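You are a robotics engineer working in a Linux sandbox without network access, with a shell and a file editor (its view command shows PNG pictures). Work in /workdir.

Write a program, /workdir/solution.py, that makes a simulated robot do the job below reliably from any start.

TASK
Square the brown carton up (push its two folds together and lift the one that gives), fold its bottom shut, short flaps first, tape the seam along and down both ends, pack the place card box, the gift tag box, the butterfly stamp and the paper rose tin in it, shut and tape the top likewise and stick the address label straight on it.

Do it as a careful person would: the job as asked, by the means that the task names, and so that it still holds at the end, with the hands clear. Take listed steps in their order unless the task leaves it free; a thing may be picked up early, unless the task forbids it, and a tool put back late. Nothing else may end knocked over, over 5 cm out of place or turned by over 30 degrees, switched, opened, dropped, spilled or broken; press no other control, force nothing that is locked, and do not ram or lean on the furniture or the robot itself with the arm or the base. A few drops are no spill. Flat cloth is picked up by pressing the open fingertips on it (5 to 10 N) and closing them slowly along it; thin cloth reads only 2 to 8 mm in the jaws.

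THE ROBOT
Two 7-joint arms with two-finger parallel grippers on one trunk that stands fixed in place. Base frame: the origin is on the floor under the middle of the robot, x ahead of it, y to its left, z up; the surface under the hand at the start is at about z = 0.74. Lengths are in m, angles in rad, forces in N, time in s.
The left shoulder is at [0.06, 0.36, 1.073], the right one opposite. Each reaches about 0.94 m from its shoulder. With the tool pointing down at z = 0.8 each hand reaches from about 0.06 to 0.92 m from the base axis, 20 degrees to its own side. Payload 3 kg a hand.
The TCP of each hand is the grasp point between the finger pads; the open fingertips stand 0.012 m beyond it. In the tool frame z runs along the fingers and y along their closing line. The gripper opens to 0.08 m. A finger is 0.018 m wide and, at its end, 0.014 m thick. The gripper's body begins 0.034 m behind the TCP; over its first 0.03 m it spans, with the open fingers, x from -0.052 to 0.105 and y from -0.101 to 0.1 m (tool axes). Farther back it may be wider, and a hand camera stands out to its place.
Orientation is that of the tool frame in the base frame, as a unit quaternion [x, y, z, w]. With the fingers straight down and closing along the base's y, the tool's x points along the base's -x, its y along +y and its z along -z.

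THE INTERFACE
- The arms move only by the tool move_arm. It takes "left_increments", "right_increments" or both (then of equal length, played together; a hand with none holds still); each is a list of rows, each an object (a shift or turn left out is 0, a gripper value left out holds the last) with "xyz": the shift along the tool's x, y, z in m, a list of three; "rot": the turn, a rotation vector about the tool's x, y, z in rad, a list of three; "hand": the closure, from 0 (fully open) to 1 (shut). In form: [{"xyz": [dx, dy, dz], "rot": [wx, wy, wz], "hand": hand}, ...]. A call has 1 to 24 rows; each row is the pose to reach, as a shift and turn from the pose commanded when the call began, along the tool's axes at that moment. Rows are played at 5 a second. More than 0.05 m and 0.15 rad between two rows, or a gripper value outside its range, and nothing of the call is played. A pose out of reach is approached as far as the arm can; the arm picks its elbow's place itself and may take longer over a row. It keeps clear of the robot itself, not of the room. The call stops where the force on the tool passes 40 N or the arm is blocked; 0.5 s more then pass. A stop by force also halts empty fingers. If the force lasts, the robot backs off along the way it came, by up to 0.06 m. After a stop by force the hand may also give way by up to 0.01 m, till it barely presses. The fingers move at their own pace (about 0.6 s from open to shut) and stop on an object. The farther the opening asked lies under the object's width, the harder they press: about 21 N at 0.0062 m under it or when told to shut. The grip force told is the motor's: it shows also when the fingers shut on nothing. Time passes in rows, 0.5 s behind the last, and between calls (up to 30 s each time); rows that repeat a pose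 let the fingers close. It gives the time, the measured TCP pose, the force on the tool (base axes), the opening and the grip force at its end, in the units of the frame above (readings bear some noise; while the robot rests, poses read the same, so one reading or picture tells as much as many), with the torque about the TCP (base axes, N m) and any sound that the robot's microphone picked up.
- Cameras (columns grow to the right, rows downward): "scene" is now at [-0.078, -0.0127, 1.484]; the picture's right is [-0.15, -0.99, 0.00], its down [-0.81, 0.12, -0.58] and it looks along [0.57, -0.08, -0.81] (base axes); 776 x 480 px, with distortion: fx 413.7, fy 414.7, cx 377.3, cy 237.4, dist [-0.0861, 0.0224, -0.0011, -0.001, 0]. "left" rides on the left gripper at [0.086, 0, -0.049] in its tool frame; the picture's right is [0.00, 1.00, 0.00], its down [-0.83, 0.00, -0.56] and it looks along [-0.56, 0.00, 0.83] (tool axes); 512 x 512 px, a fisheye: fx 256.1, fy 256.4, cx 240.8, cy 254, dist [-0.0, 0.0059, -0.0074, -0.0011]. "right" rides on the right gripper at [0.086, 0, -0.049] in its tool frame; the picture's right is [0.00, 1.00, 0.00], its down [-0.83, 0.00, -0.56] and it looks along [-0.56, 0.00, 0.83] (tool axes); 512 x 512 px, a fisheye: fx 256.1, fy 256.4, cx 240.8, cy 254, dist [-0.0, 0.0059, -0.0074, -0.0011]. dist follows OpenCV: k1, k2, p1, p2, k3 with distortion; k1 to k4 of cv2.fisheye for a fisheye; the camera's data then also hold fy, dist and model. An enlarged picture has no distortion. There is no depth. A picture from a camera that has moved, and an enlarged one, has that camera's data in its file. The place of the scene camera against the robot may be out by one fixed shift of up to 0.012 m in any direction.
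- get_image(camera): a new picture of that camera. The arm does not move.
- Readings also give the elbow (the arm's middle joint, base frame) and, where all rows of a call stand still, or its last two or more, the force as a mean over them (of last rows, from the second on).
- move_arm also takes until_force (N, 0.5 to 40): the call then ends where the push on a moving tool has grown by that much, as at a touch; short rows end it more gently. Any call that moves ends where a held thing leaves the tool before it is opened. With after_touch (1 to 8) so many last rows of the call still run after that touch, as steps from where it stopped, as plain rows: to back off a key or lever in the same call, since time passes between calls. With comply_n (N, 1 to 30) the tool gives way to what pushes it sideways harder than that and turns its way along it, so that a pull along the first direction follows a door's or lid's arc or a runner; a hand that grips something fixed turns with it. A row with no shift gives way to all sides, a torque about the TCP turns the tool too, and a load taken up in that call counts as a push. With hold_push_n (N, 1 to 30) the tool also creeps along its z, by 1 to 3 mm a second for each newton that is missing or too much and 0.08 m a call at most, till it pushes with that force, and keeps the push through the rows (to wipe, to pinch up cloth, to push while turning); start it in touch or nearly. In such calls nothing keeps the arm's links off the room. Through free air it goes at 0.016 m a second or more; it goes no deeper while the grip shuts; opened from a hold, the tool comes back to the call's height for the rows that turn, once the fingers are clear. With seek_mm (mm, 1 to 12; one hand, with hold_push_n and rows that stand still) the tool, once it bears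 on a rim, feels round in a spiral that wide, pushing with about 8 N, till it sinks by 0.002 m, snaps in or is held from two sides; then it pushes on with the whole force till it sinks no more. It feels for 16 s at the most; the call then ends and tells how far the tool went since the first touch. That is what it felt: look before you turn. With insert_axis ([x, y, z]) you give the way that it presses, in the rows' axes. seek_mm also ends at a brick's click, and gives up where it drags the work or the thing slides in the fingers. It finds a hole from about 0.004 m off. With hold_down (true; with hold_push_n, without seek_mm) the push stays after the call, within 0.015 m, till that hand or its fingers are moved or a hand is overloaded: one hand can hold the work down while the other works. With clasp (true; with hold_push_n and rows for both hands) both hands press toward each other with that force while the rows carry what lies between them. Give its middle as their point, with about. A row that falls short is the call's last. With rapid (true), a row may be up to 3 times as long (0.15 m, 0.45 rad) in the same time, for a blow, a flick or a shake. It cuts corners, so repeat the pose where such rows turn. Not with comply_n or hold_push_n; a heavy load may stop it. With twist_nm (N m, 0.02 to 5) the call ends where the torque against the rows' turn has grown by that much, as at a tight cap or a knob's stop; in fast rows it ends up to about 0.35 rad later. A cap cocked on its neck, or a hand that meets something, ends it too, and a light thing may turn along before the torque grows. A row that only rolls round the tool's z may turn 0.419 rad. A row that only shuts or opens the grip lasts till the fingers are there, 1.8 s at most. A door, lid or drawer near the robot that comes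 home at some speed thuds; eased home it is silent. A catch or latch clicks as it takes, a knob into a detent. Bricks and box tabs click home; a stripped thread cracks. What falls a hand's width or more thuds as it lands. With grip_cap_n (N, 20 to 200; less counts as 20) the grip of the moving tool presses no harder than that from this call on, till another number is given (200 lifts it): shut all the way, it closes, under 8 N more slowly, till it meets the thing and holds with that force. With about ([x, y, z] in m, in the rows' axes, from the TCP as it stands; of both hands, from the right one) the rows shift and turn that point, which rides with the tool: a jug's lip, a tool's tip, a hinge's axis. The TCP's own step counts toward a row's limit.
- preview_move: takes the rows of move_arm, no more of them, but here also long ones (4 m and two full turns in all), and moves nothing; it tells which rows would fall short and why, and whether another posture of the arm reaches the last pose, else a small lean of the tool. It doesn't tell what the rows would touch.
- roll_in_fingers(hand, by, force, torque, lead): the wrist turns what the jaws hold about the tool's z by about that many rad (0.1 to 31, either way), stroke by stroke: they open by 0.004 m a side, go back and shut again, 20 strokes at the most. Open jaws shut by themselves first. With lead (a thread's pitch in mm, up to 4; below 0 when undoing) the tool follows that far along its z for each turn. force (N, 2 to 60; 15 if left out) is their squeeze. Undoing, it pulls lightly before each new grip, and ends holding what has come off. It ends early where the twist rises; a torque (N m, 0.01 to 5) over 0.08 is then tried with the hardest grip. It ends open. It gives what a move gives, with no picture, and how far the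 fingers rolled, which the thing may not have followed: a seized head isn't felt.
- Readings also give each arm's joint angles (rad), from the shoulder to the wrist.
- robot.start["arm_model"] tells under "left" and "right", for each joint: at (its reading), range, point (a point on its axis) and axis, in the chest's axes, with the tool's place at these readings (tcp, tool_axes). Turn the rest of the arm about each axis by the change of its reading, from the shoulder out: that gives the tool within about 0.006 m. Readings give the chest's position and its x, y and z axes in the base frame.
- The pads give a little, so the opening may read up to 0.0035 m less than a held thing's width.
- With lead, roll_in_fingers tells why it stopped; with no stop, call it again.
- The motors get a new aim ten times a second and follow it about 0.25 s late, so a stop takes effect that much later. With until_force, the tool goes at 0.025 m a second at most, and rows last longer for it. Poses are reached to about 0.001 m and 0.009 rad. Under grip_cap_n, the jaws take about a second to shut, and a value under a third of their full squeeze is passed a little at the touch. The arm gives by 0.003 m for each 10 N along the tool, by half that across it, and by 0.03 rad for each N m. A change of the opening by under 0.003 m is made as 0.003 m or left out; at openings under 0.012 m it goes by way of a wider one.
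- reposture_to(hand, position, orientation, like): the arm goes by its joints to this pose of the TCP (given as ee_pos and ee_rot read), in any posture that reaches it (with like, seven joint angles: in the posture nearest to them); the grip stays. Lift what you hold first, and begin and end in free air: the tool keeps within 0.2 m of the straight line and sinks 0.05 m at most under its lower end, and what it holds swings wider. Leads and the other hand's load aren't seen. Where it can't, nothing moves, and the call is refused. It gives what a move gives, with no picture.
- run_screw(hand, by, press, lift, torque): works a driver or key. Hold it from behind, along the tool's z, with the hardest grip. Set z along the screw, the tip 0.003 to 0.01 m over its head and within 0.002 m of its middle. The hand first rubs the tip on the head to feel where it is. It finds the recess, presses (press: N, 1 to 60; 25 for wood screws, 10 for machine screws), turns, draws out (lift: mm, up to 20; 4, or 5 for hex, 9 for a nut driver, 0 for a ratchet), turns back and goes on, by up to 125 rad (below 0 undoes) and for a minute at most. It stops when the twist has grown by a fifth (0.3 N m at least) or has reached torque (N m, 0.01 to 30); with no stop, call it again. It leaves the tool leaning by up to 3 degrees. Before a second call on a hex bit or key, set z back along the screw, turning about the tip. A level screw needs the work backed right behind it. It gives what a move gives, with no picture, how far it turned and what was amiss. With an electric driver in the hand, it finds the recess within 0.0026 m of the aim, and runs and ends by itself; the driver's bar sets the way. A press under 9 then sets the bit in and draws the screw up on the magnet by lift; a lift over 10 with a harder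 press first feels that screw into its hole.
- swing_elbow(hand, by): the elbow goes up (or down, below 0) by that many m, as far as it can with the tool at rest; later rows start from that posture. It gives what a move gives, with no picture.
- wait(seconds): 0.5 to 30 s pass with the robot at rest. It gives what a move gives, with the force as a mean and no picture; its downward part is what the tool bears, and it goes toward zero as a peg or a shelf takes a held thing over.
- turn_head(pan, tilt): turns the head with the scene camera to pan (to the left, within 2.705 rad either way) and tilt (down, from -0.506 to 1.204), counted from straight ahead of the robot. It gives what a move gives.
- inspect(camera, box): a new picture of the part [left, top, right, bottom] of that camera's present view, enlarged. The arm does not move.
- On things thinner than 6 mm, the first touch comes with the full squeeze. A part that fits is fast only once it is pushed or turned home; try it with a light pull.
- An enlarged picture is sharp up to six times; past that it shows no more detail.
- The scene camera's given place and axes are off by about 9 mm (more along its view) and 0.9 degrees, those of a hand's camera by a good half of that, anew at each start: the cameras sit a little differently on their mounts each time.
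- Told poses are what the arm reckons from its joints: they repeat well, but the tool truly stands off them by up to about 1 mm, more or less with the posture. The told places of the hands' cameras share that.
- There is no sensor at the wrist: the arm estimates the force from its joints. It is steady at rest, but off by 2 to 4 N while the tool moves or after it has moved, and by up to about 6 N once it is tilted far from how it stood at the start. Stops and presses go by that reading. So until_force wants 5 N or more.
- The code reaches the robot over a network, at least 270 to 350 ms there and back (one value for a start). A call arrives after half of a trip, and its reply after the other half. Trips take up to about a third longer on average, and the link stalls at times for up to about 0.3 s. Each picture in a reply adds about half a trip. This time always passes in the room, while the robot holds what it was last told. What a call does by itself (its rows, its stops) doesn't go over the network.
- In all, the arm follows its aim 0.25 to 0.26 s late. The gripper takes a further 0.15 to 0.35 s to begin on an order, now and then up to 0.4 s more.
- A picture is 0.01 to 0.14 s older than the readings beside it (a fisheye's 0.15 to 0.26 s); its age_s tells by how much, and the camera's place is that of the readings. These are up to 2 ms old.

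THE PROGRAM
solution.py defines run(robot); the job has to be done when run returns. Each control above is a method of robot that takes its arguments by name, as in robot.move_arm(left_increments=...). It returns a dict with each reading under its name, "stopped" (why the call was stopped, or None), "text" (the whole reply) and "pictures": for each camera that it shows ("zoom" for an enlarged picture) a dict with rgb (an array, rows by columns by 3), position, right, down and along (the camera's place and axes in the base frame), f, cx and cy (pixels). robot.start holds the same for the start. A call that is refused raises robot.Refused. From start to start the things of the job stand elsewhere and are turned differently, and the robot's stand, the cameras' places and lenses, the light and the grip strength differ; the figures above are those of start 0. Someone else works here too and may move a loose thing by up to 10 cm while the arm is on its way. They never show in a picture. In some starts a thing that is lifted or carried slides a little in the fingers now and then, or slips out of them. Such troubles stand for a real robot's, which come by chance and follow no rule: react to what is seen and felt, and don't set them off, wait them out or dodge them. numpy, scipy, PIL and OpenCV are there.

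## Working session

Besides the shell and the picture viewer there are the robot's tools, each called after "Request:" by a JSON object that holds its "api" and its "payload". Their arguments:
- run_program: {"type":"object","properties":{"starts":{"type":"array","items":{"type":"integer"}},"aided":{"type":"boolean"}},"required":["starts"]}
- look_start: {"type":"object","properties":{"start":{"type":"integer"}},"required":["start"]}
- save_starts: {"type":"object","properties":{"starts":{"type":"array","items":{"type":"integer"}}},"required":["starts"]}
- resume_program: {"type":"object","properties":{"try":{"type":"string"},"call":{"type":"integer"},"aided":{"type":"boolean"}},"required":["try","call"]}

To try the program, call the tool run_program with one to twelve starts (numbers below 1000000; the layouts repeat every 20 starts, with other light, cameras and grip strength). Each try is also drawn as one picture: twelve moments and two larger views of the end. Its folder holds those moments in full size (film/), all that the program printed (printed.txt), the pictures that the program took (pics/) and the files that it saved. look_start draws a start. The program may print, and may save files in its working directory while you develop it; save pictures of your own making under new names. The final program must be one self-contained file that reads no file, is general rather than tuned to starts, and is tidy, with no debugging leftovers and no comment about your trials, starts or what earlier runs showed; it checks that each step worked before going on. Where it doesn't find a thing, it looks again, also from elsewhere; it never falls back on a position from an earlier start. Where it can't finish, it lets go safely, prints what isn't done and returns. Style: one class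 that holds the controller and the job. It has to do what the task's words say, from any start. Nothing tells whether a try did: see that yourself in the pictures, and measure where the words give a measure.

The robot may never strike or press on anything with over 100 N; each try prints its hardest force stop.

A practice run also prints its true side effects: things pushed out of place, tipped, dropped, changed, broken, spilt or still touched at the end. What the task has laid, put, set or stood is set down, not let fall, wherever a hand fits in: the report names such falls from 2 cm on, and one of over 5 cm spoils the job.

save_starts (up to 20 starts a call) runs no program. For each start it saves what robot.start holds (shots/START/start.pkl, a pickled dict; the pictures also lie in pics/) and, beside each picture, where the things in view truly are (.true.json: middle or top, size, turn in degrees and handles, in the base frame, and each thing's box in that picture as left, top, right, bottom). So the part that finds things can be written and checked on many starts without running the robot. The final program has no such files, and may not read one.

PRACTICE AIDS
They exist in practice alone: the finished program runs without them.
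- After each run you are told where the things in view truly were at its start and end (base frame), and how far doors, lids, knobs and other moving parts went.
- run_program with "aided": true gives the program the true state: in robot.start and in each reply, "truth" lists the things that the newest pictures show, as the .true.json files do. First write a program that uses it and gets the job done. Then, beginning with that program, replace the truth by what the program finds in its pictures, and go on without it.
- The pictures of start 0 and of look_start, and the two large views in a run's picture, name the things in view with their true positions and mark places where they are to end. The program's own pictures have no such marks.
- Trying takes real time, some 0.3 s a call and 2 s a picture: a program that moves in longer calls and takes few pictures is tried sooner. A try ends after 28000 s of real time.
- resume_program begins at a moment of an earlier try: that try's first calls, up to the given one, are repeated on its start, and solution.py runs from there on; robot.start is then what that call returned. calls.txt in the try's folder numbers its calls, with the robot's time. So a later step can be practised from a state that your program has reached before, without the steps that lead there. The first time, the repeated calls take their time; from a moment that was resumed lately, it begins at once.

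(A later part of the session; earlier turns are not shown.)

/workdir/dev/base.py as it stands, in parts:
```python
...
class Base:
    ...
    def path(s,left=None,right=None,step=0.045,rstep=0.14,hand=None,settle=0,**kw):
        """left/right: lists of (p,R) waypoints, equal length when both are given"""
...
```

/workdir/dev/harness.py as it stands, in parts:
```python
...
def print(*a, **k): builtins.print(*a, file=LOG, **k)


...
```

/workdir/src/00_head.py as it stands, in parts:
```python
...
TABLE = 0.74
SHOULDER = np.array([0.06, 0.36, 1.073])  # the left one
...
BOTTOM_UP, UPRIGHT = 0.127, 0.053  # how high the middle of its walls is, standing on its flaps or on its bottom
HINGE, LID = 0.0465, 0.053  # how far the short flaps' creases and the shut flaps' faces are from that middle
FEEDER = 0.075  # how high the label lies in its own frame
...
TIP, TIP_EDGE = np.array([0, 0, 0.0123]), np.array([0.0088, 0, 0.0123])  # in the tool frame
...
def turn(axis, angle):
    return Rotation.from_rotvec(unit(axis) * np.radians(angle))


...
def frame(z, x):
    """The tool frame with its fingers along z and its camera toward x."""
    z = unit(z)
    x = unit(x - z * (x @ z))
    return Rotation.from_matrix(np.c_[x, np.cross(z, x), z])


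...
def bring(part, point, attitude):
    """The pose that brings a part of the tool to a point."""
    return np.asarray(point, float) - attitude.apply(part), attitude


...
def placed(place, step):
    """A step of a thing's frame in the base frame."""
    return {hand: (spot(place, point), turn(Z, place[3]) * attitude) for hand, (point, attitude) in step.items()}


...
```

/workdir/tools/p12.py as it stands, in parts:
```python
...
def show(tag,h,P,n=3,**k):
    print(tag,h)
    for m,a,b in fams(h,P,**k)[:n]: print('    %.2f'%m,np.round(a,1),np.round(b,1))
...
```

```bash
cd /workdir; cat dev/harness.py; echo ------; cat tools/off.py tools/p11.py tools/p12.py tools/aik.py tools/out.sh tools/sub.py; ls runs | tail -5; nproc; free -g
```

```text
# ======================= practice harness =======================
import pickle, base64, traceback
np.set_printoptions(precision=3, suppress=True, linewidth=200)
import builtins
LOG = open('log.txt', 'w', buffering=1)
def print(*a, **k): builtins.print(*a, file=LOG, **k)


class Dev(CartonPacker):
    calls = 0
    last = None
    truth = {}
    rel = {}

    def call(self, control, **k):
        Dev.calls += 1
        r = super().call(control, **k)
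        for t in r.get('truth') or []:
            self.truth[t['name']] = t
        for h, n in self.held.items():
            m = {'gun': 'red parcel tape gun', 'label': 'address label'}.get(n, n)
            if n != 'label' and any(t['name'] == m for t in r.get('truth') or []) and control != 'get_image' and control != 'inspect':
                t = self.truth[m]; p, R = self.pose(h)
                rel = np.r_[R.inv().apply(np.array(t['centre']) - p), R.inv().apply(np.array(t['handles'][0]) - p) if n == 'gun' else []] * 1e3
                old = Dev.rel.get(h)
                if old is None or old[0] != n or np.abs(rel - old[1]).max() > 2.5:
                    print('  #%d INHAND' % Dev.calls, n, np.round(rel), 'tilt', t['tilt'], 'gap %.4f' % self.gap(h), traceback.extract_stack()[-4].name); Dev.rel[h] = (n, rel)
        for h in SIDE:
            if h not in self.held: Dev.rel.pop(h, None)
        if control == 'preview_move' and 'every row' not in r['text']: print('  #%d PREVIEW' % Dev.calls, list(k), [f.name for f in traceback.extract_stack()[-7:-4]], r['text'][:260].replace('\n', ' '))
        if r.get('stopped'): print('  #%d STOP' % Dev.calls, r['stopped'][:120], [f.name for f in traceback.extract_stack()[-5:-1]])
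        if VERBOSE and control in ('move_arm', 'reposture_to'):
            fr = [f for f in traceback.extract_stack() if f.name not in ('call', 'move', 'play', 'shift', 'grip', 'rise', 'press', 'repose', 'hover', 'rest', 'roll', 'fold')][-1]
            if fr.name in VERBOSE and not (self.last == (fr.lineno, tuple(np.round(self.force('right') / 3))) and fr.name == 'stroke') and not any(f.name in ('rest', 'hover') for f in traceback.extract_stack()):
                print('  #%d %s:%d' % (Dev.calls, fr.name, fr.lineno), *[h[0] + str(np.round(self.force(h), 1)) + ' %.3f' % self.gap(h) for h in SIDE if h + '_increments' in k or k.get('hand') == h], self.folds() if 'F' in VERBOSE else '', self.gun() if 'G' in VERBOSE and self.held.get('right') == 'gun' else '', *([np.round(self.state[h + '_joint angles'], 1) for h in SIDE if h + '_increments' in k or k.get('hand') == h] if 'Q' in VERBOSE else []))
            self.last = (fr.lineno, tuple(np.round(self.force('right') / 3)))
        return r

    def repose(self, hand, pose, like):
        Dev.calls += 1; ok = super().repose(hand, pose, like)
        fr = [f.name for f in traceback.extract_stack()]
        if 'prepare' in fr and ('P' in VERBOSE or not ok): print('  #%d repose' % Dev.calls, hand, fr[-5:-3], ok, np.round(self.state[hand + '_joint angles'], 1))
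        return ok

    def folds(self):
        return ' '.join(sorted(''.join(w[0] for w in n.split()[2:]) + '%d' % t['now'] for n, t in self.truth.items() if n.startswith('brown carton') and 'now' in t and abs(t['now']) >= 1 and 'left wall' not in n and 'back wall' not in n))

    def gun(self):
        t = self.truth['red parcel tape gun']; p, R = self.pose('right'); h = np.array(t['handles'][0]); d = R.inv().apply(np.array(t['centre']) - h)
        beta = np.degrees(np.arctan2(d[2], d[0])); q = turn(Y, beta).apply(R.inv().apply(p - h))
        return 'gun beta %.1f side %.1f a %.1f b %.1f c %.1f' % (beta, d[1] * 1e3, q[0] * 1e3, q[1] * 1e3, -q[2] * 1e3)

    def true_place(self, n):
        m = {'flat carton': 'brown carton', 'carton': 'brown carton', 'gun': 'red parcel tape gun', 'label': 'address label', 'feeder': 'address label', 'board': 'order board', 'leaflet': 'carton leaflet'}.get(n, n)
        if m not in self.truth: return None
        t = self.truth[m]; c = np.array(t['centre']); y = t['yaw']
        if n == 'gun': c = np.array(t['handles'][0])
        if n in ('flat carton', 'label', 'feeder', 'leaflet', 'carton') or 'box' in n: y += 90
        if n == 'leaflet': c = c - heading(y) * 0.0965
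        if n == 'carton' and 'brown carton back wall' in self.truth:
            c = (c + self.truth['brown carton back wall']['centre']) / 2
        return np.r_[c, y]

    def err(self, n):
        t = self.true_place(n)
        if t is None: return ''
        e = self.places[n] - t
        return '%s %.1f %.1f %.1f' % (n[:6], e[0] * 1e3, e[1] * 1e3, 0 if 'tin' in n else wrap(e[3], 90 if 'stamp' in n or n == 'carton' else 180))

    def fit(self, *a, **k):
        r = super().fit(*a, **k); self.scores = getattr(self, 'scores', []) + [r[1]]; return r

    def see(self, name, picture, *a, **k):
        old = self.places[name]; self.scores = []; ok = super().see(name, picture, *a, **k)
        if 'S' in VERBOSE or not ok: print('  #%d see' % Dev.calls, name, ok, 'score %.2f' % max(self.scores), 'moved', np.round((self.places[name] - old)[[0, 1, 3]] * (1e3, 1e3, 1), 1), 'err', self.err(name))
        return ok

    def look(self, camera, near=None):
        p = super().look(camera, near)
        if traceback.extract_stack()[-2].name in ('bare_spots', 'take_gun', 'in_hand'):
            pickle.dump((p, dict(self.places), dict(self.truth), self.pose('right'), self.pose('left')), open('look_%s_%d.pkl' % (traceback.extract_stack()[-2].name, Dev.calls), 'wb'))
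        return p

    def dump(self, tag):
        pickle.dump(({k: v for k, v in self.__dict__.items() if k not in ('robot', 'state', 'aim')}, Dev.calls, self.truth), open('state_%s.pkl' % tag, 'wb'))


def run(robot):
    s = Dev(robot)
    if SAVED:
        d, Dev.calls, Dev.truth = pickle.loads(base64.b64decode(SAVED)); s.__dict__.update(d)
    try:
        for k, (what, step) in list(enumerate(s.steps()))[FIRST:LAST]:
            step()
            if s.scene is not None: s.scene = {**s.scene, 'rgb': np.broadcast_to(np.uint8(0), s.scene['rgb'].shape)}
            s.dump(k + 1)
            print('== %d %s: call %d t %.0f' % (k + 1, what, Dev.calls, s.state['time_s']), s.places.get('carton', ''), s.folds() if 'carton' in s.places else '', s.err('carton') if 'carton' in s.places else ' | '.join(s.err(n) for n in s.places))
            if 'pack' in what: print('   ', *['%s %s' % (n[:5], np.round(np.r_[turn(Z, -s.places['carton'][3]).apply(s.truth[n]['centre'] - s.places['carton'][:3]) * 1e3, s.truth[n]['yaw'] or 0, s.truth[n].get('tilt', 0)])) for n in GOODS if n not in s.places])
        if LAST > 13:
            s.look('scene', s.places['carton']); t = s.truth['address label']; f = s.truth['brown carton front top flap']; w = s.truth['brown carton']['yaw']
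            print('LABEL off', np.round(turn(Z, -w).apply(np.array(t['centre']) - f['centre']) * 1e3), 'yaw', wrap(t['yaw'] - w - 90, 180), t['foot_top_z'])
        EXTRA(s)
    except Exception:
        print('FAILED at call', Dev.calls); print(''.join(traceback.format_exc().splitlines(True)[-9:]))
        for h in SIDE: print(h, s.pose(h)[0], s.force(h), np.round(s.state[h + '_joint angles'], 2))
        print(s.state['text'][:300]); s.look('scene')
------
import sys,glob,json,pickle,time
from PIL import Image
exec(''.join(open(f).read() for f in sorted(glob.glob('/workdir/src/*.py'))))
np.set_printoptions(precision=3,suppress=True,linewidth=200)
def packer(run,stage):
    s=CartonPacker.__new__(CartonPacker); s.held={}; s.shapes=[]; s.dir=glob.glob('/workdir/runs/%s*'%run)[0]
    d,_,s.truth=pickle.load(open(s.dir+'/state_%s.pkl'%stage,'rb')); s.__dict__.update(d); return s
def picture(s,name,camera='scene',attitude=None):
    f=glob.glob(s.dir+'/pics/%s*.png'%name)[0]; p=json.load(open(f[:-4]+'.json')); p={k:np.array(v) if isinstance(v,list) else v for k,v in p.items()}
    p['rgb']=np.array(Image.open(f).convert('RGB')); shift,spin=s.mounts[camera]
    if camera!='scene':
        M=np.c_[p['right'],p['down'],p['along']]@np.linalg.inv(np.array([[0,1,0],[-.83,0,-.56],[-.56,0,.83]]).T); shift=M@shift; p['attitude']=Rotation.from_matrix(M)
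    p['position']=p['position']+shift; p.update({a:spin.apply(p[a]) for a in AXES}); p['white']=s.whites[camera]; return p
def draw(s,p,pts,im=None,col=(0,255,0)):
    im=p['rgb'].copy() if im is None else im
    for c,r in s.project(p,pts).T: cv2.circle(im,(int(round(c)),int(round(r))),1,col,-1)
    return im
def save(ims,cols=2,sc=1):
    ims=[cv2.resize(i,None,fx=sc,fy=sc,interpolation=cv2.INTER_AREA) for i in ims]; h=max(i.shape[0] for i in ims); w=max(i.shape[1] for i in ims)
    M=np.zeros((h*-(-len(ims)//cols),w*cols,3),np.uint8)
    for k,i in enumerate(ims): M[k//cols*h:k//cols*h+i.shape[0],k%cols*w:k%cols*w+i.shape[1]]=i
    Image.fromarray(M).save('/tmp/m.png')
import sys,pickle,time,glob; sys.path.insert(0,'/workdir/tools')
exec(open('/workdir/tools/off.py').read())
A=pickle.load(open('/workdir/tools/layouts.pkl','rb')); A[4]['leaflet']=np.array([0.74,0.0,TABLE,0])
def mk(k):
    s=CartonPacker.__new__(CartonPacker); s.held={}; s.roller=ROLLER; s.places={n:np.array(v,float) for n,v in A[k].items()}; return s
if __name__=='__main__':
  for k in range(20):
    s=mk(k); place=s.places['flat carton']; t=time.time()
    places = s.grid(place, np.arange(-10, 11) * 0.01, np.arange(-16, 17) * 0.005, np.arange(-9, 10) * 5)
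    strain = np.maximum(np.abs(places[:, 3] - 4) - 14, 0) / 500 + np.maximum(np.abs(places[:, 0] - 0.51) - 0.09, 0) / 3
    way = apart(places, place); room=s.room_to_square(places)
    merit = np.minimum(room, 0.013) - strain - 0.03 * way; i=merit.argmax()
    card = s.beads(block(-0.127, 0.127, -0.26, 0.11, 0, count=14))
    path=np.array([place+(places[i]-place)*u for u in np.linspace(0,1,11)])
    print(k,place[[0,1,3]],'room0 %.3f'%room[way.argmin()],'->',places[i][[0,1,3]],'room %.3f strain %.3f'%(room[i],strain[i]),'path %.3f'%s.room(card,path,s.around_carton()).min(),'gun',s.places['gun'][[0,1,3]],'%.1fs'%(time.time()-t))
import sys; sys.path.insert(0,'/workdir/tools')
from p5 import *
old=aik.postures
def fams(h,P,zmin=0.9,step=0.04):
    P=aik.dense(P,step,0.12); res=[]
    for s2 in (1,-1):
      for s7 in (1,-1):
       for s5 in (0,1):
        def f(side,p,R):
            q,e,w=old(side,p,R); k=(np.sign(q[:,1])==s2)&((q[:,6]>-0.8)==(s7>0))&((np.abs(q[:,4])>1.57)==s5) if f.first else np.ones(len(q),bool); f.first=False
            return q[k],e[k],w[k]
        f.first=True; aik.postures=f
        m,Q=aik.plan(SIDE[h],P,zmin=zmin)
        if Q is not None and m>0: res.append((m,Q[0,:7],Q[-1,:7]))
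    aik.postures=old
    return sorted(res,key=lambda r:-r[0])
def show(tag,h,P,n=3,**k):
    print(tag,h)
    for m,a,b in fams(h,P,**k)[:n]: print('    %.2f'%m,np.round(a,1),np.round(b,1))
if __name__=='__main__':
  for hold,name in ((STAND_UP,'stand'),(SET_UPRIGHT,'upright')):
    for a,b in (((0.42,0.09,-7),(0.43,0.17,-15)),((0.44,0.2,-9),(0.42,0.23,-15)),((0.42,-0.03,10),(0.42,-0.05,-15)),((0.6,0.0,4),(0.58,0.05,-15))):
      a=np.array([a[0],a[1],TABLE,a[2]]); b=np.array([b[0],b[1],TABLE,b[2]])
      for h in SIDE:
        show((name,a[[0,1,3]],b[[0,1,3]]),h,[placed(a,j.clasp(hold,0,0.03,0.15))[h]]+[placed(a+(b-a)*t/90,j.clasp(hold,t,0,0.012))[h] for t in range(0,91,15)],2)
import numpy as np
from scipy.spatial.transform import Rotation as Rot
LIM=np.array([[-2.86,2.86],[-1.73,1.73],[-2.86,2.86],[0.10,3.04],[-2.86,2.86],[-0.58,3.12],[-3.65,2.08]])
Q7=np.arange(-3.65,2.08,0.03)
def postures(side,p,R,q7=Q7):
    """side=+1 left, -1 right. returns q (n,7), elbow, wrist"""
    S=np.array([0.06,0.36*side,1.073]); Rm=R.as_matrix(); sg=-side
    c,s=np.cos(sg*q7)[:,None],np.sin(sg*q7)[:,None]
    x6=Rm[:,0]*c-Rm[:,1]*s; y6=Rm[:,0]*s+Rm[:,1]*c; z6=Rm[:,2]
    D=p-0.207*z6+0.088*x6-S; d2=(D*D).sum(1)
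    a,b=np.hypot(0.0825,0.316),np.hypot(0.0825,0.384); off=np.arctan2(0.0825,0.316)+np.arctan2(0.0825,0.384)
    with np.errstate(invalid='ignore'):
        q4=off+np.arccos((d2-a*a-b*b)/(2*a*b))
        fx=0.0825*np.cos(q4)-0.316*np.sin(q4)-0.0825; fz=0.0825*np.sin(q4)+0.316*np.cos(q4)+0.384
        A,B=-(D*x6).sum(1),D@z6; mid=np.arctan2(A,B); dl=np.arccos(fz/np.hypot(A,B))
    out=[]
    for q6 in (mid+dl,mid-dl):
        q6=(q6+1.87)%(2*np.pi)-1.87
        z5=z6*np.cos(q6)[:,None]-x6*np.sin(q6)[:,None]; x4=(D-fz[:,None]*z5)/fx[:,None]; y4=np.cross(z5,x4)
        q5=np.arctan2(-(y6*x4).sum(1),(y6*y4).sum(1))
        z3=z5*np.cos(q4)[:,None]-x4*np.sin(q4)[:,None]; x3=np.cross(y4,z3)
        for f in (1,-1):
            q2=f*np.arccos(np.clip(z3[:,2],-1,1)); q1=np.arctan2(f*z3[:,1],f*z3[:,0]); q3=np.arctan2(f*y4[:,2],-f*x3[:,2])
            out.append(np.c_[sg*q1,q2,sg*q3,q4,sg*q5,q6,q7,S+0.316*z3+0.0825*x3,S+D])
    o=np.vstack(out); o=o[np.isfinite(o).all(1)]
    m=margin(o[:,:7]); o=o[m>0]
    return o[:,:7],o[:,7:10],o[:,10:]
def margin(q): return np.minimum(q-LIM[:,0],LIM[:,1]-q).min(-1)
def plan(side,P,jump=0.5,zmin=0.95,q0=None):
    """max-min margin path"""
    prev=None; hist=[]
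    for p,R in P:
        q,e,w=postures(side,p,R); k=(e[:,2]>zmin)&(side*e[:,1]>0.12); q=q[k]; e=e[k]
        if len(q)==0: return -1,None
        m=margin(q)
        if prev is None:
            val=m if q0 is None else np.where(np.abs(q-q0).max(1)<jump,m,-0.5); arg=None
        else:
            D=np.abs(q[:,None]-prev[0][None]); V=np.where(D.max(2)<jump,np.minimum(prev[1][None],m[:,None])-1e-3*(D**2).sum(2),-0.5); arg=V.argmax(1); val=V.max(1)
        prev=(q,val); hist.append((q,arg,e))
    i=prev[1].argmax(); best=prev[1][i]; Q=[]
    for q,arg,e in hist[::-1]:
        Q.append(np.r_[q[i],e[i]]); i=arg[i] if arg is not None else None
    return best,np.array(Q[::-1])
def dense(P,step=0.03,rstep=0.12):
    out=[P[0]]
    for (p0,R0),(p,R) in zip(P,P[1:]):
        rv=(R0.inv()*R).as_rotvec(); n=max(1,int(np.ceil(max(np.linalg.norm(p-p0)/step,np.linalg.norm(rv)/rstep))))
        out+=[(p0+(p-p0)*k/n,R0*Rot.from_rotvec(rv*k/n)) for k in range(1,n+1)]
    return out
if __name__=='__main__':
    from kin import ARM
    np.set_printoptions(precision=3,suppress=True)
    for h,sd in (('left',1),('right',-1)):
        q=np.array([-0.33,0.84,1.04,1.64,-0.37,1.48,0.82]); p,R,P,A=ARM[h].fk(q); print(postures(sd,p,Rot.from_matrix(R),q[6:]),P[3])
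    print(ARM['left'].lim,ARM['right'].lim)
#!/bin/bash
# out.sh [n last runs] [grep pattern]
for d in $(ls -d /workdir/runs/* | tail -${1:-1}); do echo "## $(basename $d)"; cat $d/log.txt $d/printed.txt 2>/dev/null | grep -E "${2:-.}" | sed 's/  */ /g' | cut -c1-200; done
def sub(f,a,b,n=1):
    p=('/workdir/src/' if f[0].isdigit() else '/workdir/')+f; s=open(p).read(); assert a in s,(f,a); open(p,'w').write(s.replace(a,b) if n==0 else s.replace(a,b,n))
def between(f,a,b,new):
    p=('/workdir/src/' if f[0].isdigit() else '/workdir/')+f; s=open(p).read(); i=s.index(a); j=s.index(b,i+1) if b else len(s); open(p,'w').write(s[:i]+new+s[j:])
074_start10
074_start13
074_start3
074_start5
074_start9
2
               total        used        free      shared  buff/cache   available
Mem:               3           0           3           0           0           3
Swap:              0           0           0
```

```bash
cd /workdir; for k in 0 13 10 3 5; do echo "## $k"; grep -vE 'INHAND|see ' runs/074_start$k/log.txt | tail -22 | sed 's/  */ /g' | cut -c1-230; done; cat tools/p5.py | head -30
```

```text
## 0
FAILED at call 83
 File "solution.py", line 840, in roll_over
 self.play(place, self.clasp(hold, 0, 0.02), pace=0.012)
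 ~~~~~~~~~^^^^^^^^^^^^^^^^^^^^^^^^^^^^^^^^^^^^^^^^^^^^^^
 File "solution.py", line 713, in play
 return self.move(*(placed(place, step) for step in steps), **options)
 ~~~~~~~~~^^^^^^^^^^^^^^^^^^^^^^^^^^^^^^^^^^^^^^^^^^^^^^^^^^^^^
 File "solution.py", line 270, in move
 raise RuntimeError(stopped or f'the {short[0]} hand fell short of its pose')
RuntimeError: stopped in row 4 (right hand): the arm was blocked (forearm on something outside); the commanded pose is now the measured one

left [0.402 0.099 0.892] [ 2.2 3.2 -1.1] [ 0.09 0.3 0.09 2.61 1.65 1.44 -0.56]
right [ 0.356 -0.201 0.894] [-1.7 -0.2 1.6] [-1.54 1.52 0.89 2.51 -2.79 -0.42 -3.33]
time_s: 196.3
left_ee_pos: [0.4022, 0.0985, 0.8923]
left_ee_rot: [-0.258, 0.689, -0.616, -0.281]
left_force: [2.2, 3.2, -1.1]
left_ft_torque: [-0.18, 0.17, -0.28]
left_finger_gap: 0.0398
left_gripper_force: 0.1
left_joint angles: [0.091, 0.304, 0.089, 2.608, 1.651, 1.44, -0.557]
left_elbow: [0.2319,
## 13
FAILED at call 120
 File "solution.py", line 1015, in roll
 self.play(place, *(self.with_roller(along, top + height, lean) for along, height, lean in rows), **options)
 ~~~~~~~~~^^^^^^^^^^^^^^^^^^^^^^^^^^^^^^^^^^^^^^^^^^^^^^^^^^^^^^^^^^^^^^^^^^^^^^^^^^^^^^^^^^^^^^^^^^^^^^^^^^
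 File "solution.py", line 713, in play
 return self.move(*(placed(place, step) for step in steps), **options)
 ~~~~~~~~~^^^^^^^^^^^^^^^^^^^^^^^^^^^^^^^^^^^^^^^^^^^^^^^^^^^^^
 File "solution.py", line 270, in move
 raise RuntimeError(stopped or f'the {short[0]} hand fell short of its pose')
RuntimeError: the right hand fell short of its pose

left [0.528 0.162 0.933] [-1.3 -0.2 11.9] [-1.18 1.05 1.49 2.32 -0.83 0.89 -0.99]
right [ 0.422 -0.223 1.051] [-1.4 -2.7 -6.1] [-0.65 -0.51 0.96 2.38 -2.86 -0.57 0.34]
time_s: 268.9
left_ee_pos: [0.5283, 0.1623, 0.9329]
left_ee_rot: [0.775, 0.594, -0.171, 0.132]
left_force: [-1.3, -0.2, 11.9]
left_ft_torque: [0.13, -0.05, 0.23]
left_finger_gap: 0.0592
left_gripper_force: 0.0
left_joint angles: [-1.18, 1.051, 1.489, 2.321, -0.829, 0.89, -0.99]
left_elbow: [0.2422, 
## 10
FAILED at call 132
 File "solution.py", line 1015, in roll
 self.play(place, *(self.with_roller(along, top + height, lean) for along, height, lean in rows), **options)
 ~~~~~~~~~^^^^^^^^^^^^^^^^^^^^^^^^^^^^^^^^^^^^^^^^^^^^^^^^^^^^^^^^^^^^^^^^^^^^^^^^^^^^^^^^^^^^^^^^^^^^^^^^^^
 File "solution.py", line 713, in play
 return self.move(*(placed(place, step) for step in steps), **options)
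 ~~~~~~~~~^^^^^^^^^^^^^^^^^^^^^^^^^^^^^^^^^^^^^^^^^^^^^^^^^^^^^
 File "solution.py", line 270, in move
 raise RuntimeError(stopped or f'the {short[0]} hand fell short of its pose')
RuntimeError: stopped in row 4 (right hand): the force on the tool passed its limit at 40 N (the readings are from after the stop); the commanded pose is now the measured one

left [0.448 0.273 0.933] [ 0.5 -2.4 -0.3] [-1.67 1.21 1.63 2.6 -0.93 1.05 -1.08]
right [ 0.343 -0.168 1.002] [-1.6 1.7 -4.4] [-1.51 1.37 1.49 2.59 -0.08 1.22 -3.04]
time_s: 301.9
left_ee_pos: [0.4482, 0.2734, 0.9335]
left_ee_rot: [0.773, 0.596, -0.172, 0.134]
left_force: [0.5, -2.4, -0.3]
left_ft_torque: [0.14, -0.1, 0.14]
left_finger_gap: 0.0598
left_gripper_force: 0.1
left_joint angles: [-1.674, 1.213, 1.632, 2.604, -0.93, 1.052, -1.079]
left_elbow: [0.112, 0
## 3
FAILED at call 451
 File "solution.py", line 1005, in put_gun_down
 self.hover(place, step, 0.04, None)
 ~~~~~~~~~~^^^^^^^^^^^^^^^^^^^^^^^^^
 File "solution.py", line 725, in hover
 self.move(*[self.lifted(goal, 1.05)] * 2, above, above, goal, gap=gap)
 ~~~~~~~~~^^^^^^^^^^^^^^^^^^^^^^^^^^^^^^^^^^^^^^^^^^^^^^^^^^^^^^^^^^^^^
 File "solution.py", line 270, in move
 raise RuntimeError(stopped or f'the {short[0]} hand fell short of its pose')
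RuntimeError: stopped in row 22 (right hand): the held thing left the tool; the commanded pose is now the measured one

left [0.579 0.115 0.86 ] [ 0.4 -0.4 0.6] [-0.9 1.23 1.3 2.08 -1. 0.9 -0.97]
right [ 0.619 -0.341 0.923] [-0.5 -0.8 1.9] [-2.59 -0.23 2.61 2.54 -0.18 -0.19 -2.8 ]
time_s: 969.1
left_ee_pos: [0.5787, 0.1152, 0.86]
left_ee_rot: [0.785, 0.581, -0.174, 0.128]
left_force: [0.4, -0.4, 0.6]
left_ft_torque: [0.01, 0.04, 0.14]
left_finger_gap: 0.0601
left_gripper_force: 0.7
left_joint angles: [-0.895, 1.227, 1.304, 2.08, -0.997, 0.895, -0.967]
left_elbow: [0.313, 0.54
## 5
FAILED at call 504
 File "solution.py", line 1092, in peel_label
 self.hover(place, self.at_label(-0.072, -0.004), 0.05, 0.032, AT_LABEL)
 ~~~~~~~~~~^^^^^^^^^^^^^^^^^^^^^^^^^^^^^^^^^^^^^^^^^^^^^^^^^^^^^^^^^^^^^
 File "solution.py", line 725, in hover
 self.move(*[self.lifted(goal, 1.05)] * 2, above, above, goal, gap=gap)
 ~~~~~~~~~^^^^^^^^^^^^^^^^^^^^^^^^^^^^^^^^^^^^^^^^^^^^^^^^^^^^^^^^^^^^^
 File "solution.py", line 270, in move
 raise RuntimeError(stopped or f'the {short[0]} hand fell short of its pose')
RuntimeError: the right hand fell short of its pose

left [0.6 0.4 1.08] [ 0.2 -0.2 1. ] [-1.58 0.56 1.7 2.04 -0.58 1.24 0.35]
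right [ 0.369 -0.298 0.992] [-1.9 0. 0.1] [-2.2 0.93 2.54 3.03 -1.26 1.1 0.3 ]
time_s: 1131.4
left_ee_pos: [0.6001, 0.3998, 1.0802]
left_ee_rot: [0.0, 1.0, 0.0, -0.001]
left_force: [0.2, -0.2, 1.0]
left_ft_torque: [0.12, 0.12, -0.07]
left_finger_gap: 0.06
left_gripper_force: 0.0
left_joint angles: [-1.583, 0.555, 1.698, 2.04, -0.585, 1.243, 0.347]
left_elbow: [0.14, 0.5189, 1.
import sys,pickle,time; sys.path.insert(0,'/workdir/tools')
import aik
exec(open('/workdir/src/00_head.py').read()+'class J:\n'+''.join(open('/workdir/src/'+f).read() for f in('20_see.py','25_room.py','30_poses.py')))
np.set_printoptions(precision=3,suppress=True,linewidth=200)
j=J(); j.roller=ROLLER; A=pickle.load(open('/workdir/tools/layouts.pkl','rb')); A[4]['leaflet']=np.array([0.74,0.0,TABLE,0])
def ik(steps,place,hands=('left','right')):
    out=[]
    for h in hands:
        P=[placed(np.array(place),s)[h] for s in steps if h in s]
        if P: out.append(aik.plan(SIDE[h],aik.dense(P,0.05,0.2),zmin=0.9)[0])
    return out
def rollsteps(hold): return [j.clasp(hold,a,0,0.012 if 0<a<90 else 0) for a in range(0,91,15)]
def stroke(top): return [j.with_roller(*r) for r in((-0.01,top+0.005,30),(0.113,top+0.005,50),(0.125,top,80),(0.12,top-0.055,80))]
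def cage(dg,a0,a1,top): return [placed(np.array([0,0,0,a]),j.at_corners(dg,top-0.025,0)) for a in np.linspace(a0,a1,6)]
if __name__=='__main__':
  for name,steps,yaws in (('square',j.raising(),(-30,-15,0,15,30)),('standup',rollsteps(STAND_UP),(-25,-15,0,15,30)),('upright',rollsteps(SET_UPRIGHT),(-25,-15,0,15,30)),('stroke .18',stroke(0.18),(-35,-25,-15,-5,5)),('stroke .105',stroke(0.105),(-35,-25,-15,-5,5)),('cage',cage(1,0,100,0.105),(-25,-15,0)),('cage2',cage(-1,-80,0,0.105),(-25,-15,0))):
    print(name,yaws)
    for x in (0.42,0.47,0.53,0.62):
        print('  x',x,' | '.join('y%.2f '%y+' '.join('%5.2f'%min(ik(steps,[x,y,TABLE,w])) for w in yaws) for y in(-0.03,0.08,0.2)))
```

```bash
cd /workdir; cat > tools/p13.py <<'E'
import sys; sys.path.insert(0,'/workdir/tools')
from p12 import *
def lab(along,height,cam=-1,pitch=55): return bring(TIP,(along,0,FEEDER+height),turn(Y,pitch)*frame(X,cam*Y))
for k in range(20):
    L=np.array(A[k]['label'],float); p,R=placed(L,{'h':lab(-0.072,-0.004)})['h']; w=p-R.apply(0.207*Z)
    print(k,L[[0,1,3]],'dR %.3f dL %.3f'%(np.hypot(w[0]-.06,w[1]+.36),np.linalg.norm(w-SHOULDER)),'gun',np.array(A[k]['gun'])[[0,1,3]],'flat',np.array(A[k]['flat carton'])[[0,1,3]])
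for cam in (-1,1):
  for k in (5,10,12,13,0,19):
    L=np.array(A[k]['label'],float)
    P=[placed(L,{'h':lab(a,h,cam)})['h'] for a,h in ((-0.072,0.1),(-0.072,-0.004),(-0.036,-0.004),(-0.08,0.07),(-0.08,0.15))]
    show((k,cam),'left',P,2)
  for c in ((0.43,0.17),(0.5,0.05),(0.56,0.0),(0.43,-0.03)):
    G=np.array([c[0]+0.038,c[1],TABLE+UPRIGHT+LID-FEEDER,75])
    P=[placed(G,{'h':lab(a,h,cam)})['h'] for a,h in ((0,0.15),(0,0.083),(-0.033,0.019),(-0.065,0.019))]
    show((c,cam),'left',P,2)
E
python3 tools/p13.py
```

```text
Traceback (most recent call last):
  File "/workdir/tools/p13.py", line 5, in <module>
    L=np.array(A[k]['label'],float); p,R=placed(L,{'h':lab(-0.072,-0.004)})['h']; w=p-R.apply(0.207*Z)
               ~~~~^^^^^^^^^
KeyError: 'label'
```

```bash
cd /workdir; sed -i "s/A\[k\]\['label'\]/A[k]['feeder']/g" tools/p13.py; python3 tools/p13.py
```

```text
0 [  0.439  -0.511 -18.   ] dR 0.211 dL 0.836 gun [ 0.311 -0.338  3.   ] flat [0.365 0.015 2.   ]
1 [  0.504  -0.389 -40.   ] dR 0.309 dL 0.692 gun [ 0.382 -0.238  0.   ] flat [0.48 0.11 7.  ]
2 [ 0.543 -0.468  1.   ] dR 0.306 dL 0.883 gun [ 0.478 -0.306 -2.   ] flat [ 0.574  0.091 16.   ]
3 [ 0.58 -0.53 36.  ] dR 0.460 dL 1.072 gun [ 0.564 -0.354  0.   ] flat [0.606 0.066 4.   ]
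4 [ 0.627 -0.475 31.   ] dR 0.453 dL 1.021 gun [ 0.49 -0.31  5.  ] flat [ 0.508  0.092 19.   ]
5 [  0.433  -0.347 -38.   ] dR 0.256 dL 0.630 gun [ 0.415 -0.207 10.   ] flat [ 0.494  0.221 -7.   ]
6 [  0.587  -0.505 -34.   ] dR 0.365 dL 0.841 gun [ 0.529 -0.35  -1.   ] flat [0.59  0.061 2.   ]
7 [ 0.544 -0.435  0.   ] dR 0.296 dL 0.849 gun [ 0.436 -0.307  0.   ] flat [0.51 0.07 0.  ]
8 [ 0.521 -0.468  7.   ] dR 0.296 dL 0.896 gun [ 0.479 -0.304  7.535] flat [  0.581   0.084 -30.465]
9 [ 0.521 -0.459 22.   ] dR 0.327 dL 0.939 gun [ 0.438 -0.288  3.248] flat [ 0.539  0.087 -9.   ]
10 [ 0.406 -0.306  8.   ] dR 0.152 dL 0.714 gun [  0.315  -0.102 -11.692] flat [ 0.439  0.207 11.   ]
11 [  0.632  -0.492 -22.   ] dR 0.393 dL 0.873 gun [ 0.531 -0.321 -7.   ] flat [0.634 0.079 0.   ]
12 [  0.476  -0.317 -15.   ] dR 0.244 dL 0.670 gun [ 0.388 -0.165 10.   ] flat [0.485 0.246 7.767]
13 [  0.459  -0.399 -25.   ] dR 0.224 dL 0.715 gun [ 0.348 -0.218 -6.   ] flat [ 0.416  0.106 10.   ]
14 [ 0.499 -0.448  8.   ] dR 0.269 dL 0.874 gun [ 0.398 -0.296  7.275] flat [ 0.415  0.064 24.   ]
15 [ 0.538 -0.516  9.   ] dR 0.339 dL 0.954 gun [ 0.466 -0.357 -3.   ] flat [ 0.49   0.012 13.   ]
16 [ 0.544 -0.335  0.   ] dR 0.287 dL 0.756 gun [ 0.436 -0.207  0.   ] flat [0.51 0.17 0.  ]
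17 [ 0.572 -0.517 15.   ] dR 0.383 dL 0.986 gun [ 0.433 -0.328  2.   ] flat [  0.531   0.082 -14.797]
18 [ 0.501 -0.527 20.   ] dR 0.347 dL 0.992 gun [ 0.395 -0.35   6.   ] flat [ 0.452  0.01  11.   ]
19 [ 0.468 -0.418 -4.   ] dR 0.215 dL 0.797 gun [ 0.32  -0.246  1.429] flat [0.356 0.149 5.   ]
(5, -1) left
    0.33 [ 0.4  0.8  0.8  1.8 -1.5  0.7 -3.3] [ 0.1  1.   1.3  1.8 -1.7  1.1 -3.3]
    0.33 [ 0.3  1.   1.1  1.8 -1.7  0.9 -3.3] [ 0.1  1.   1.3  1.8 -1.7  1.1 -3.3]
(10, -1) left
    0.31 [ 0.7  0.9  0.9  1.4 -1.4  1.4 -2.7] [ 0.5  1.2  1.4  1.4 -1.7  1.7 -2.7]
    0.31 [ 0.5  1.3  1.4  1.4 -1.8  1.7 -2.7] [ 0.5  1.2  1.4  1.4 -1.7  1.7 -2.7]
(12, -1) left
    0.60 [ 0.4  0.9  1.   1.6 -1.5  1.1 -3. ] [ 0.5  0.7  0.9  1.6 -1.3  1.  -3.1]
    0.60 [ 0.4  1.   1.1  1.6 -1.6  1.2 -3. ] [ 0.5  0.7  0.9  1.6 -1.3  1.  -3.1]
(13, -1) left
    0.38 [ 0.8  0.9  0.6  1.4 -1.3  0.8 -3.2] [ 0.4  1.3  1.4  1.4 -1.9  1.4 -3.3]
    0.38 [ 0.4  1.3  1.3  1.4 -1.9  1.3 -3.2] [ 0.4  1.3  1.4  1.4 -1.9  1.4 -3.3]
(0, -1) left
(19, -1) left
((0.43, 0.17), -1) left
    0.74 [-0.8  1.   1.8  2.3 -1.2  1.9 -2. ] [-0.5  1.   1.4  2.2 -1.3  1.7 -1.8]
    0.69 [-0.5 -0.2  1.1  2.4 -0.5  1.1 -2.5] [-0.3  0.6  1.1  2.2 -1.   1.3 -1.9]
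((0.5, 0.05), -1) left
    1.15 [-0.1  0.5  0.9  1.8 -0.9  1.5 -2.2] [ 0.8  0.6  0.   1.8 -0.5  1.2 -2.3]
    0.33 [-1.6 -0.4  2.3  1.9 -0.3  1.2 -2.6] [-1.8 -0.7  2.5  1.8 -0.2  1.1 -2.5]
((0.56, 0.0), -1) left
    0.91 [ 0.7  0.5  0.1  1.5 -0.6  1.5 -2.5] [ 0.8  0.8  0.   1.3 -0.5  1.4 -2.4]
    0.44 [-0.1  1.3  1.6  1.4 -1.6  2.2 -2.2] [ 0.2  1.1  1.   1.3 -1.2  1.7 -2.1]
((0.43, -0.03), -1) left
    1.08 [ 0.6  0.4  0.4  1.8 -0.6  1.5 -2.2] [ 1.   0.6  0.   1.6 -0.5  1.3 -2.2]
    0.17 [-0.   1.6  1.9  1.7 -1.7  2.5 -1.9] [ 0.2  1.2  1.2  1.6 -1.3  1.9 -1.8]
(5, 1) left
    0.83 [ 0.6  0.7  0.6  1.8 -1.3  0.6 -0.1] [ 0.7  0.5  0.5  1.8 -1.1  0.5 -0.3]
    0.62 [ 0.2  1.1  1.3  1.8 -1.8  1.  -0.1] [ 0.7  0.5  0.5  1.8 -1.1  0.5 -0.3]
(10, 1) left
    0.34 [ 0.5  1.4  1.5  1.4 -1.9  1.8  0.5] [ 0.5  1.3  1.5  1.4 -1.9  1.9  0.4]
    0.34 [ 0.6  1.   1.   1.4 -1.5  1.5  0.5] [ 0.5  1.3  1.5  1.4 -1.9  1.9  0.4]
(12, 1) left
    0.80 [ 0.9  0.7  0.4  1.6 -1.1  0.7  0.1] [ 0.7  0.6  0.6  1.7 -1.1  0.9  0. ]
    0.55 [ 0.3  1.2  1.3  1.6 -1.8  1.3  0.1] [ 0.7  0.6  0.6  1.7 -1.1  0.9  0. ]
(13, 1) left
    0.29 [ 0.4  1.4  1.4  1.4 -2.   1.3 -0.1] [ 0.4  1.2  1.4  1.4 -1.8  1.3 -0.1]
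    0.17 [-2.7 -1.3 -1.9  1.4 -1.8  1.2 -0.1] [-2.4 -0.8 -2.5  1.4 -1.2  0.9 -0.1]
(0, 1) left
(19, 1) left
((0.43, 0.17), 1) left
    0.74 [-0.8  0.9  1.8  2.3 -1.2  1.8  1.1] [-0.5  0.9  1.3  2.2 -1.2  1.6  1.3]
    0.69 [-0.5 -0.2  1.1  2.4 -0.5  1.1  0.6] [-0.3  0.6  1.1  2.2 -1.   1.4  1.2]
((0.5, 0.05), 1) left
    1.14 [ 0.1  0.4  0.7  1.8 -0.8  1.5  0.8] [ 0.9  0.6 -0.1  1.8 -0.5  1.2  0.8]
    0.32 [-1.6 -0.5  2.2  1.9 -0.2  1.2  0.5] [-1.8 -0.7  2.5  1.8 -0.2  1.1  0.6]
((0.56, 0.0), 1) left
    0.91 [ 0.8  0.5 -0.   1.5 -0.5  1.4  0.6] [ 0.9  0.8 -0.   1.4 -0.5  1.4  0.8]
    0.26 [-0.1  1.5  1.8  1.4 -1.8  2.3  0.9] [ 0.2  1.1  1.   1.3 -1.3  1.8  1. ]
((0.43, -0.03), 1) left
    1.08 [ 1.   0.3 -0.   1.8 -0.5  1.4  0.8] [ 1.   0.6 -0.   1.6 -0.4  1.3  0.9]
    0.17 [-2.7 -0.4 -2.6  1.8 -0.6  1.5  0.9] [-2.6 -0.7 -2.6  1.6 -0.7  1.5  1.1]
```

```bash
cd /workdir; cat > tools/p14.py <<'E'
import sys; sys.path.insert(0,'/workdir/tools')
from p12 import *
def lab(along,height,cam=-1,pitch=55): return bring(TIP,(along,0,FEEDER+height),turn(Y,pitch)*frame(X,cam*Y))
for cam in (-1,1):
 for pitch in (55,62):
  for k in (0,19,14,7,9,3):
    L=np.array(A[k]['feeder'],float)
    P=[placed(L,{'h':lab(a,h,cam,pitch)})['h'] for a,h in ((-0.03,0.07),(-0.066,0.02),(-0.066,-0.004),(-0.036,-0.004),(-0.058,0.027),(-0.065,0.07),(0.03,0.15))]
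    show((k,cam,pitch),'right',P,2)
E
python3 tools/p14.py
```

```text
(0, -1, 55) right
    0.18 [ 0.7 -0.4 -1.4  2.8 -2.5  0.2  0.4] [-0.3 -0.1 -0.2  2.5 -2.7 -0.2  0.9]
    0.16 [-2.5  0.4  1.8  2.8 -2.5  0.2  0.4] [-2.6  0.6  1.9  2.8 -1.6  0.3 -0.5]
(19, -1, 55) right
    0.19 [ 1.  -0.4 -1.4  2.8 -2.4  0.2  0.4] [-0.  -0.1 -0.3  2.5 -2.7 -0.2  0.9]
    0.19 [-2.2  0.4  1.7  2.8 -2.4  0.2  0.4] [-2.2  0.8  1.8  2.8 -1.7  0.5 -0.5]
(14, -1, 55) right
    0.34 [-1.9  0.5  1.3  2.6 -2.3  0.  -0.2] [-2.1  0.6  1.7  2.7 -1.4  0.2 -1. ]
    0.34 [ 1.2 -0.5 -1.8  2.6 -2.3  0.  -0.2] [ 1.  -0.6 -1.5  2.7 -1.4  0.2 -1. ]
(7, -1, 55) right
    0.41 [-1.7  0.5  1.3  2.6 -2.2  0.2 -0. ] [-1.9  0.5  1.5  2.5 -1.5  0.2 -0.7]
    0.41 [ 1.4 -0.5 -1.8  2.6 -2.2  0.2 -0. ] [ 1.3 -0.5 -1.6  2.5 -1.5  0.2 -0.7]
(9, -1, 55) right
    0.30 [-1.6  0.5  1.   2.4 -2.5 -0.2 -0.1] [-2.   0.8  1.6  2.6 -1.2  0.3 -1.5]
    0.30 [-1.9  0.6  1.2  2.7 -1.5  0.  -1.3] [-2.   0.8  1.6  2.6 -1.2  0.3 -1.5]
(3, -1, 55) right
    0.60 [-1.9  1.   1.3  2.4 -1.   0.5 -2.2] [-1.9  1.   1.5  2.3 -0.9  0.6 -2.1]
    0.60 [ 1.2 -1.  -1.8  2.4 -1.   0.5 -2.2] [ 1.3 -1.  -1.7  2.3 -0.9  0.6 -2.1]
(0, -1, 62) right
    0.20 [ 0.5 -0.1 -1.2  2.7 -2.4 -0.1  0.5] [-1.6 -0.1  1.   2.4 -2.7 -0.4  1. ]
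    0.16 [ 1.8  0.3 -1.9  2.8  1.9  0.2 -3.1] [ 2.   0.5 -2.2  2.8  1.2  0.3 -2.5]
(19, -1, 62) right
    0.18 [ 0.9 -0.1 -1.3  2.6 -2.5 -0.1  0.6] [ 0.8 -0.5 -1.1  2.8 -1.2  0.3 -0.8]
    0.17 [-1.2 -0.4  1.3  2.8  1.9  0.2 -3.1] [-0.9 -0.4  0.9  2.8  1.1  0.3 -2.5]
(14, -1, 62) right
    0.24 [-1.5  0.1  1.   2.7 -1.5 -0.2 -0.8] [-2.1  0.7  1.7  2.6 -1.2  0.5 -1.1]
    0.24 [-1.6  0.2  1.   2.6 -1.8 -0.2 -0.5] [-2.1  0.7  1.7  2.6 -1.2  0.5 -1.1]
(7, -1, 62) right
    0.36 [-1.2  0.2  0.8  2.6 -1.7 -0.1 -0.3] [-1.9  0.5  1.6  2.5 -1.2  0.3 -0.9]
    0.36 [ 1.9 -0.2 -2.4  2.6 -1.7 -0.1 -0.3] [ 1.2 -0.5 -1.5  2.5 -1.2  0.3 -0.9]
(9, -1, 62) right
    0.31 [-2.   0.9  1.4  2.7 -1.4  0.4 -1.4] [-2.   1.   1.6  2.5 -1.3  0.7 -1.4]
    0.31 [ 1.1 -0.9 -1.7  2.7 -1.4  0.4 -1.4] [ 1.2 -1.  -1.5  2.5 -1.3  0.7 -1.4]
(3, -1, 62) right
    0.63 [-1.9  1.1  1.3  2.4 -1.1  0.6 -2. ] [-1.8  1.   1.5  2.3 -1.   0.7 -2. ]
    0.63 [ 1.2 -1.1 -1.8  2.4 -1.1  0.6 -2. ] [ 1.3 -1.  -1.6  2.3 -1.   0.7 -2. ]
(0, 1, 55) right
    0.18 [ 0.7 -0.4 -1.4  2.8 -2.4  0.2 -2.8] [-0.3 -0.1 -0.2  2.5 -2.7 -0.2 -2.2]
    0.18 [ 1.8  0.3 -2.   2.8  2.4  0.2 -0.6] [ 2.5  0.3 -2.6  2.8  1.5  0.   0.3]
(19, 1, 55) right
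    0.19 [ 1.  -0.4 -1.4  2.8 -2.4  0.2 -2.8] [-0.  -0.1 -0.3  2.5 -2.7 -0.2 -2.2]
    0.19 [ 2.   0.3 -2.   2.8  2.4  0.2 -0.6] [ 2.5  0.3 -2.4  2.7  1.5  0.1  0.3]
(14, 1, 55) right
    0.32 [-0.8 -0.1  0.7  2.7  2.1  0.2 -0.7] [ 0.3 -0.2 -0.4  2.7  1.2  0.   0.2]
    0.31 [-1.8  0.2  1.6  2.6  2.4 -0.  -1.3] [ 0.3 -0.2 -0.4  2.7  1.2  0.   0.2]
(7, 1, 55) right
    0.40 [ 1.1  0.1 -1.1  2.5  2.2  0.1 -0.6] [ 1.6  0.4 -1.7  2.5  1.6  0.3  0.2]
    0.40 [ 0.4  0.1 -0.4  2.5  2.4  0.1 -0.8] [ 1.6  0.4 -1.7  2.5  1.6  0.3  0.2]
(9, 1, 55) right
    0.30 [-1.8  0.3  1.6  2.7  1.5  0.1 -0.6] [-1.6 -0.8  1.4  2.6  1.7  1.  -0.2]
    0.30 [ 1.4  0.2 -1.7  2.7  1.7  0.5 -0.6] [ 1.5  0.8 -1.8  2.6  1.7  1.  -0.2]
(3, 1, 55) right
    0.65 [ 0.7  0.5 -1.2  2.4  1.5  1.  -0.6] [ 0.9  0.3 -1.3  2.3  1.2  0.8 -0.3]
    0.65 [ 0.8  0.8 -1.4  2.4  1.7  1.2 -0.6] [ 0.9  0.3 -1.3  2.3  1.2  0.8 -0.3]
(0, 1, 62) right
    0.20 [ 0.5 -0.1 -1.2  2.7 -2.4 -0.1 -2.6] [-1.6 -0.1  1.   2.4 -2.7 -0.4 -2.2]
    0.16 [ 2.2  0.1 -2.3  2.7  2.1 -0.  -0.4] [ 2.   0.4 -2.2  2.8  1.1  0.3  0.7]
(19, 1, 62) right
    0.17 [-0.8 -0.1  0.9  2.7  2.1  0.  -0.3] [-0.9 -0.4  0.9  2.8  1.1  0.3  0.7]
    0.17 [ 2.4  0.1 -2.3  2.7  2.1  0.  -0.3] [ 2.3  0.4 -2.2  2.8  1.1  0.3  0.7]
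(14, 1, 62) right
    0.23 [-1.8  0.4  1.7  2.7  1.5 -0.2 -0.3] [-0.2 -0.2  0.1  2.7  0.8  0.2  0.6]
    0.23 [-1.7  0.3  1.6  2.6  2.  -0.2 -0.7] [-0.2 -0.2  0.1  2.7  0.8  0.2  0.6]
(7, 1, 62) right
    0.36 [-0.3  0.1  0.3  2.6  1.7 -0.  -0.1] [ 1.6  0.4 -1.7  2.5  1.3  0.4  0.5]
    0.36 [-1.   0.2  0.9  2.4  2.3 -0.2 -0.8] [ 1.6  0.4 -1.7  2.5  1.3  0.4  0.5]
(9, 1, 62) right
    0.31 [ 1.4  0.2 -1.6  2.7  1.5  0.4 -0.3] [ 1.6  0.6 -1.8  2.5  1.4  0.8 -0. ]
    0.31 [ 1.4  0.7 -1.6  2.7  1.7  0.9 -0.3] [ 1.6  0.6 -1.8  2.5  1.4  0.8 -0. ]
(3, 1, 62) right
    0.67 [ 0.6  0.4 -1.1  2.3  1.3  0.8 -0.5] [ 1.   0.4 -1.4  2.2  1.2  0.9 -0.2]
    0.63 [ 1.2 -1.  -1.8  2.4 -1.1  0.6  1.1] [ 1.3 -1.  -1.6  2.3 -0.9  0.7  1.1]
```

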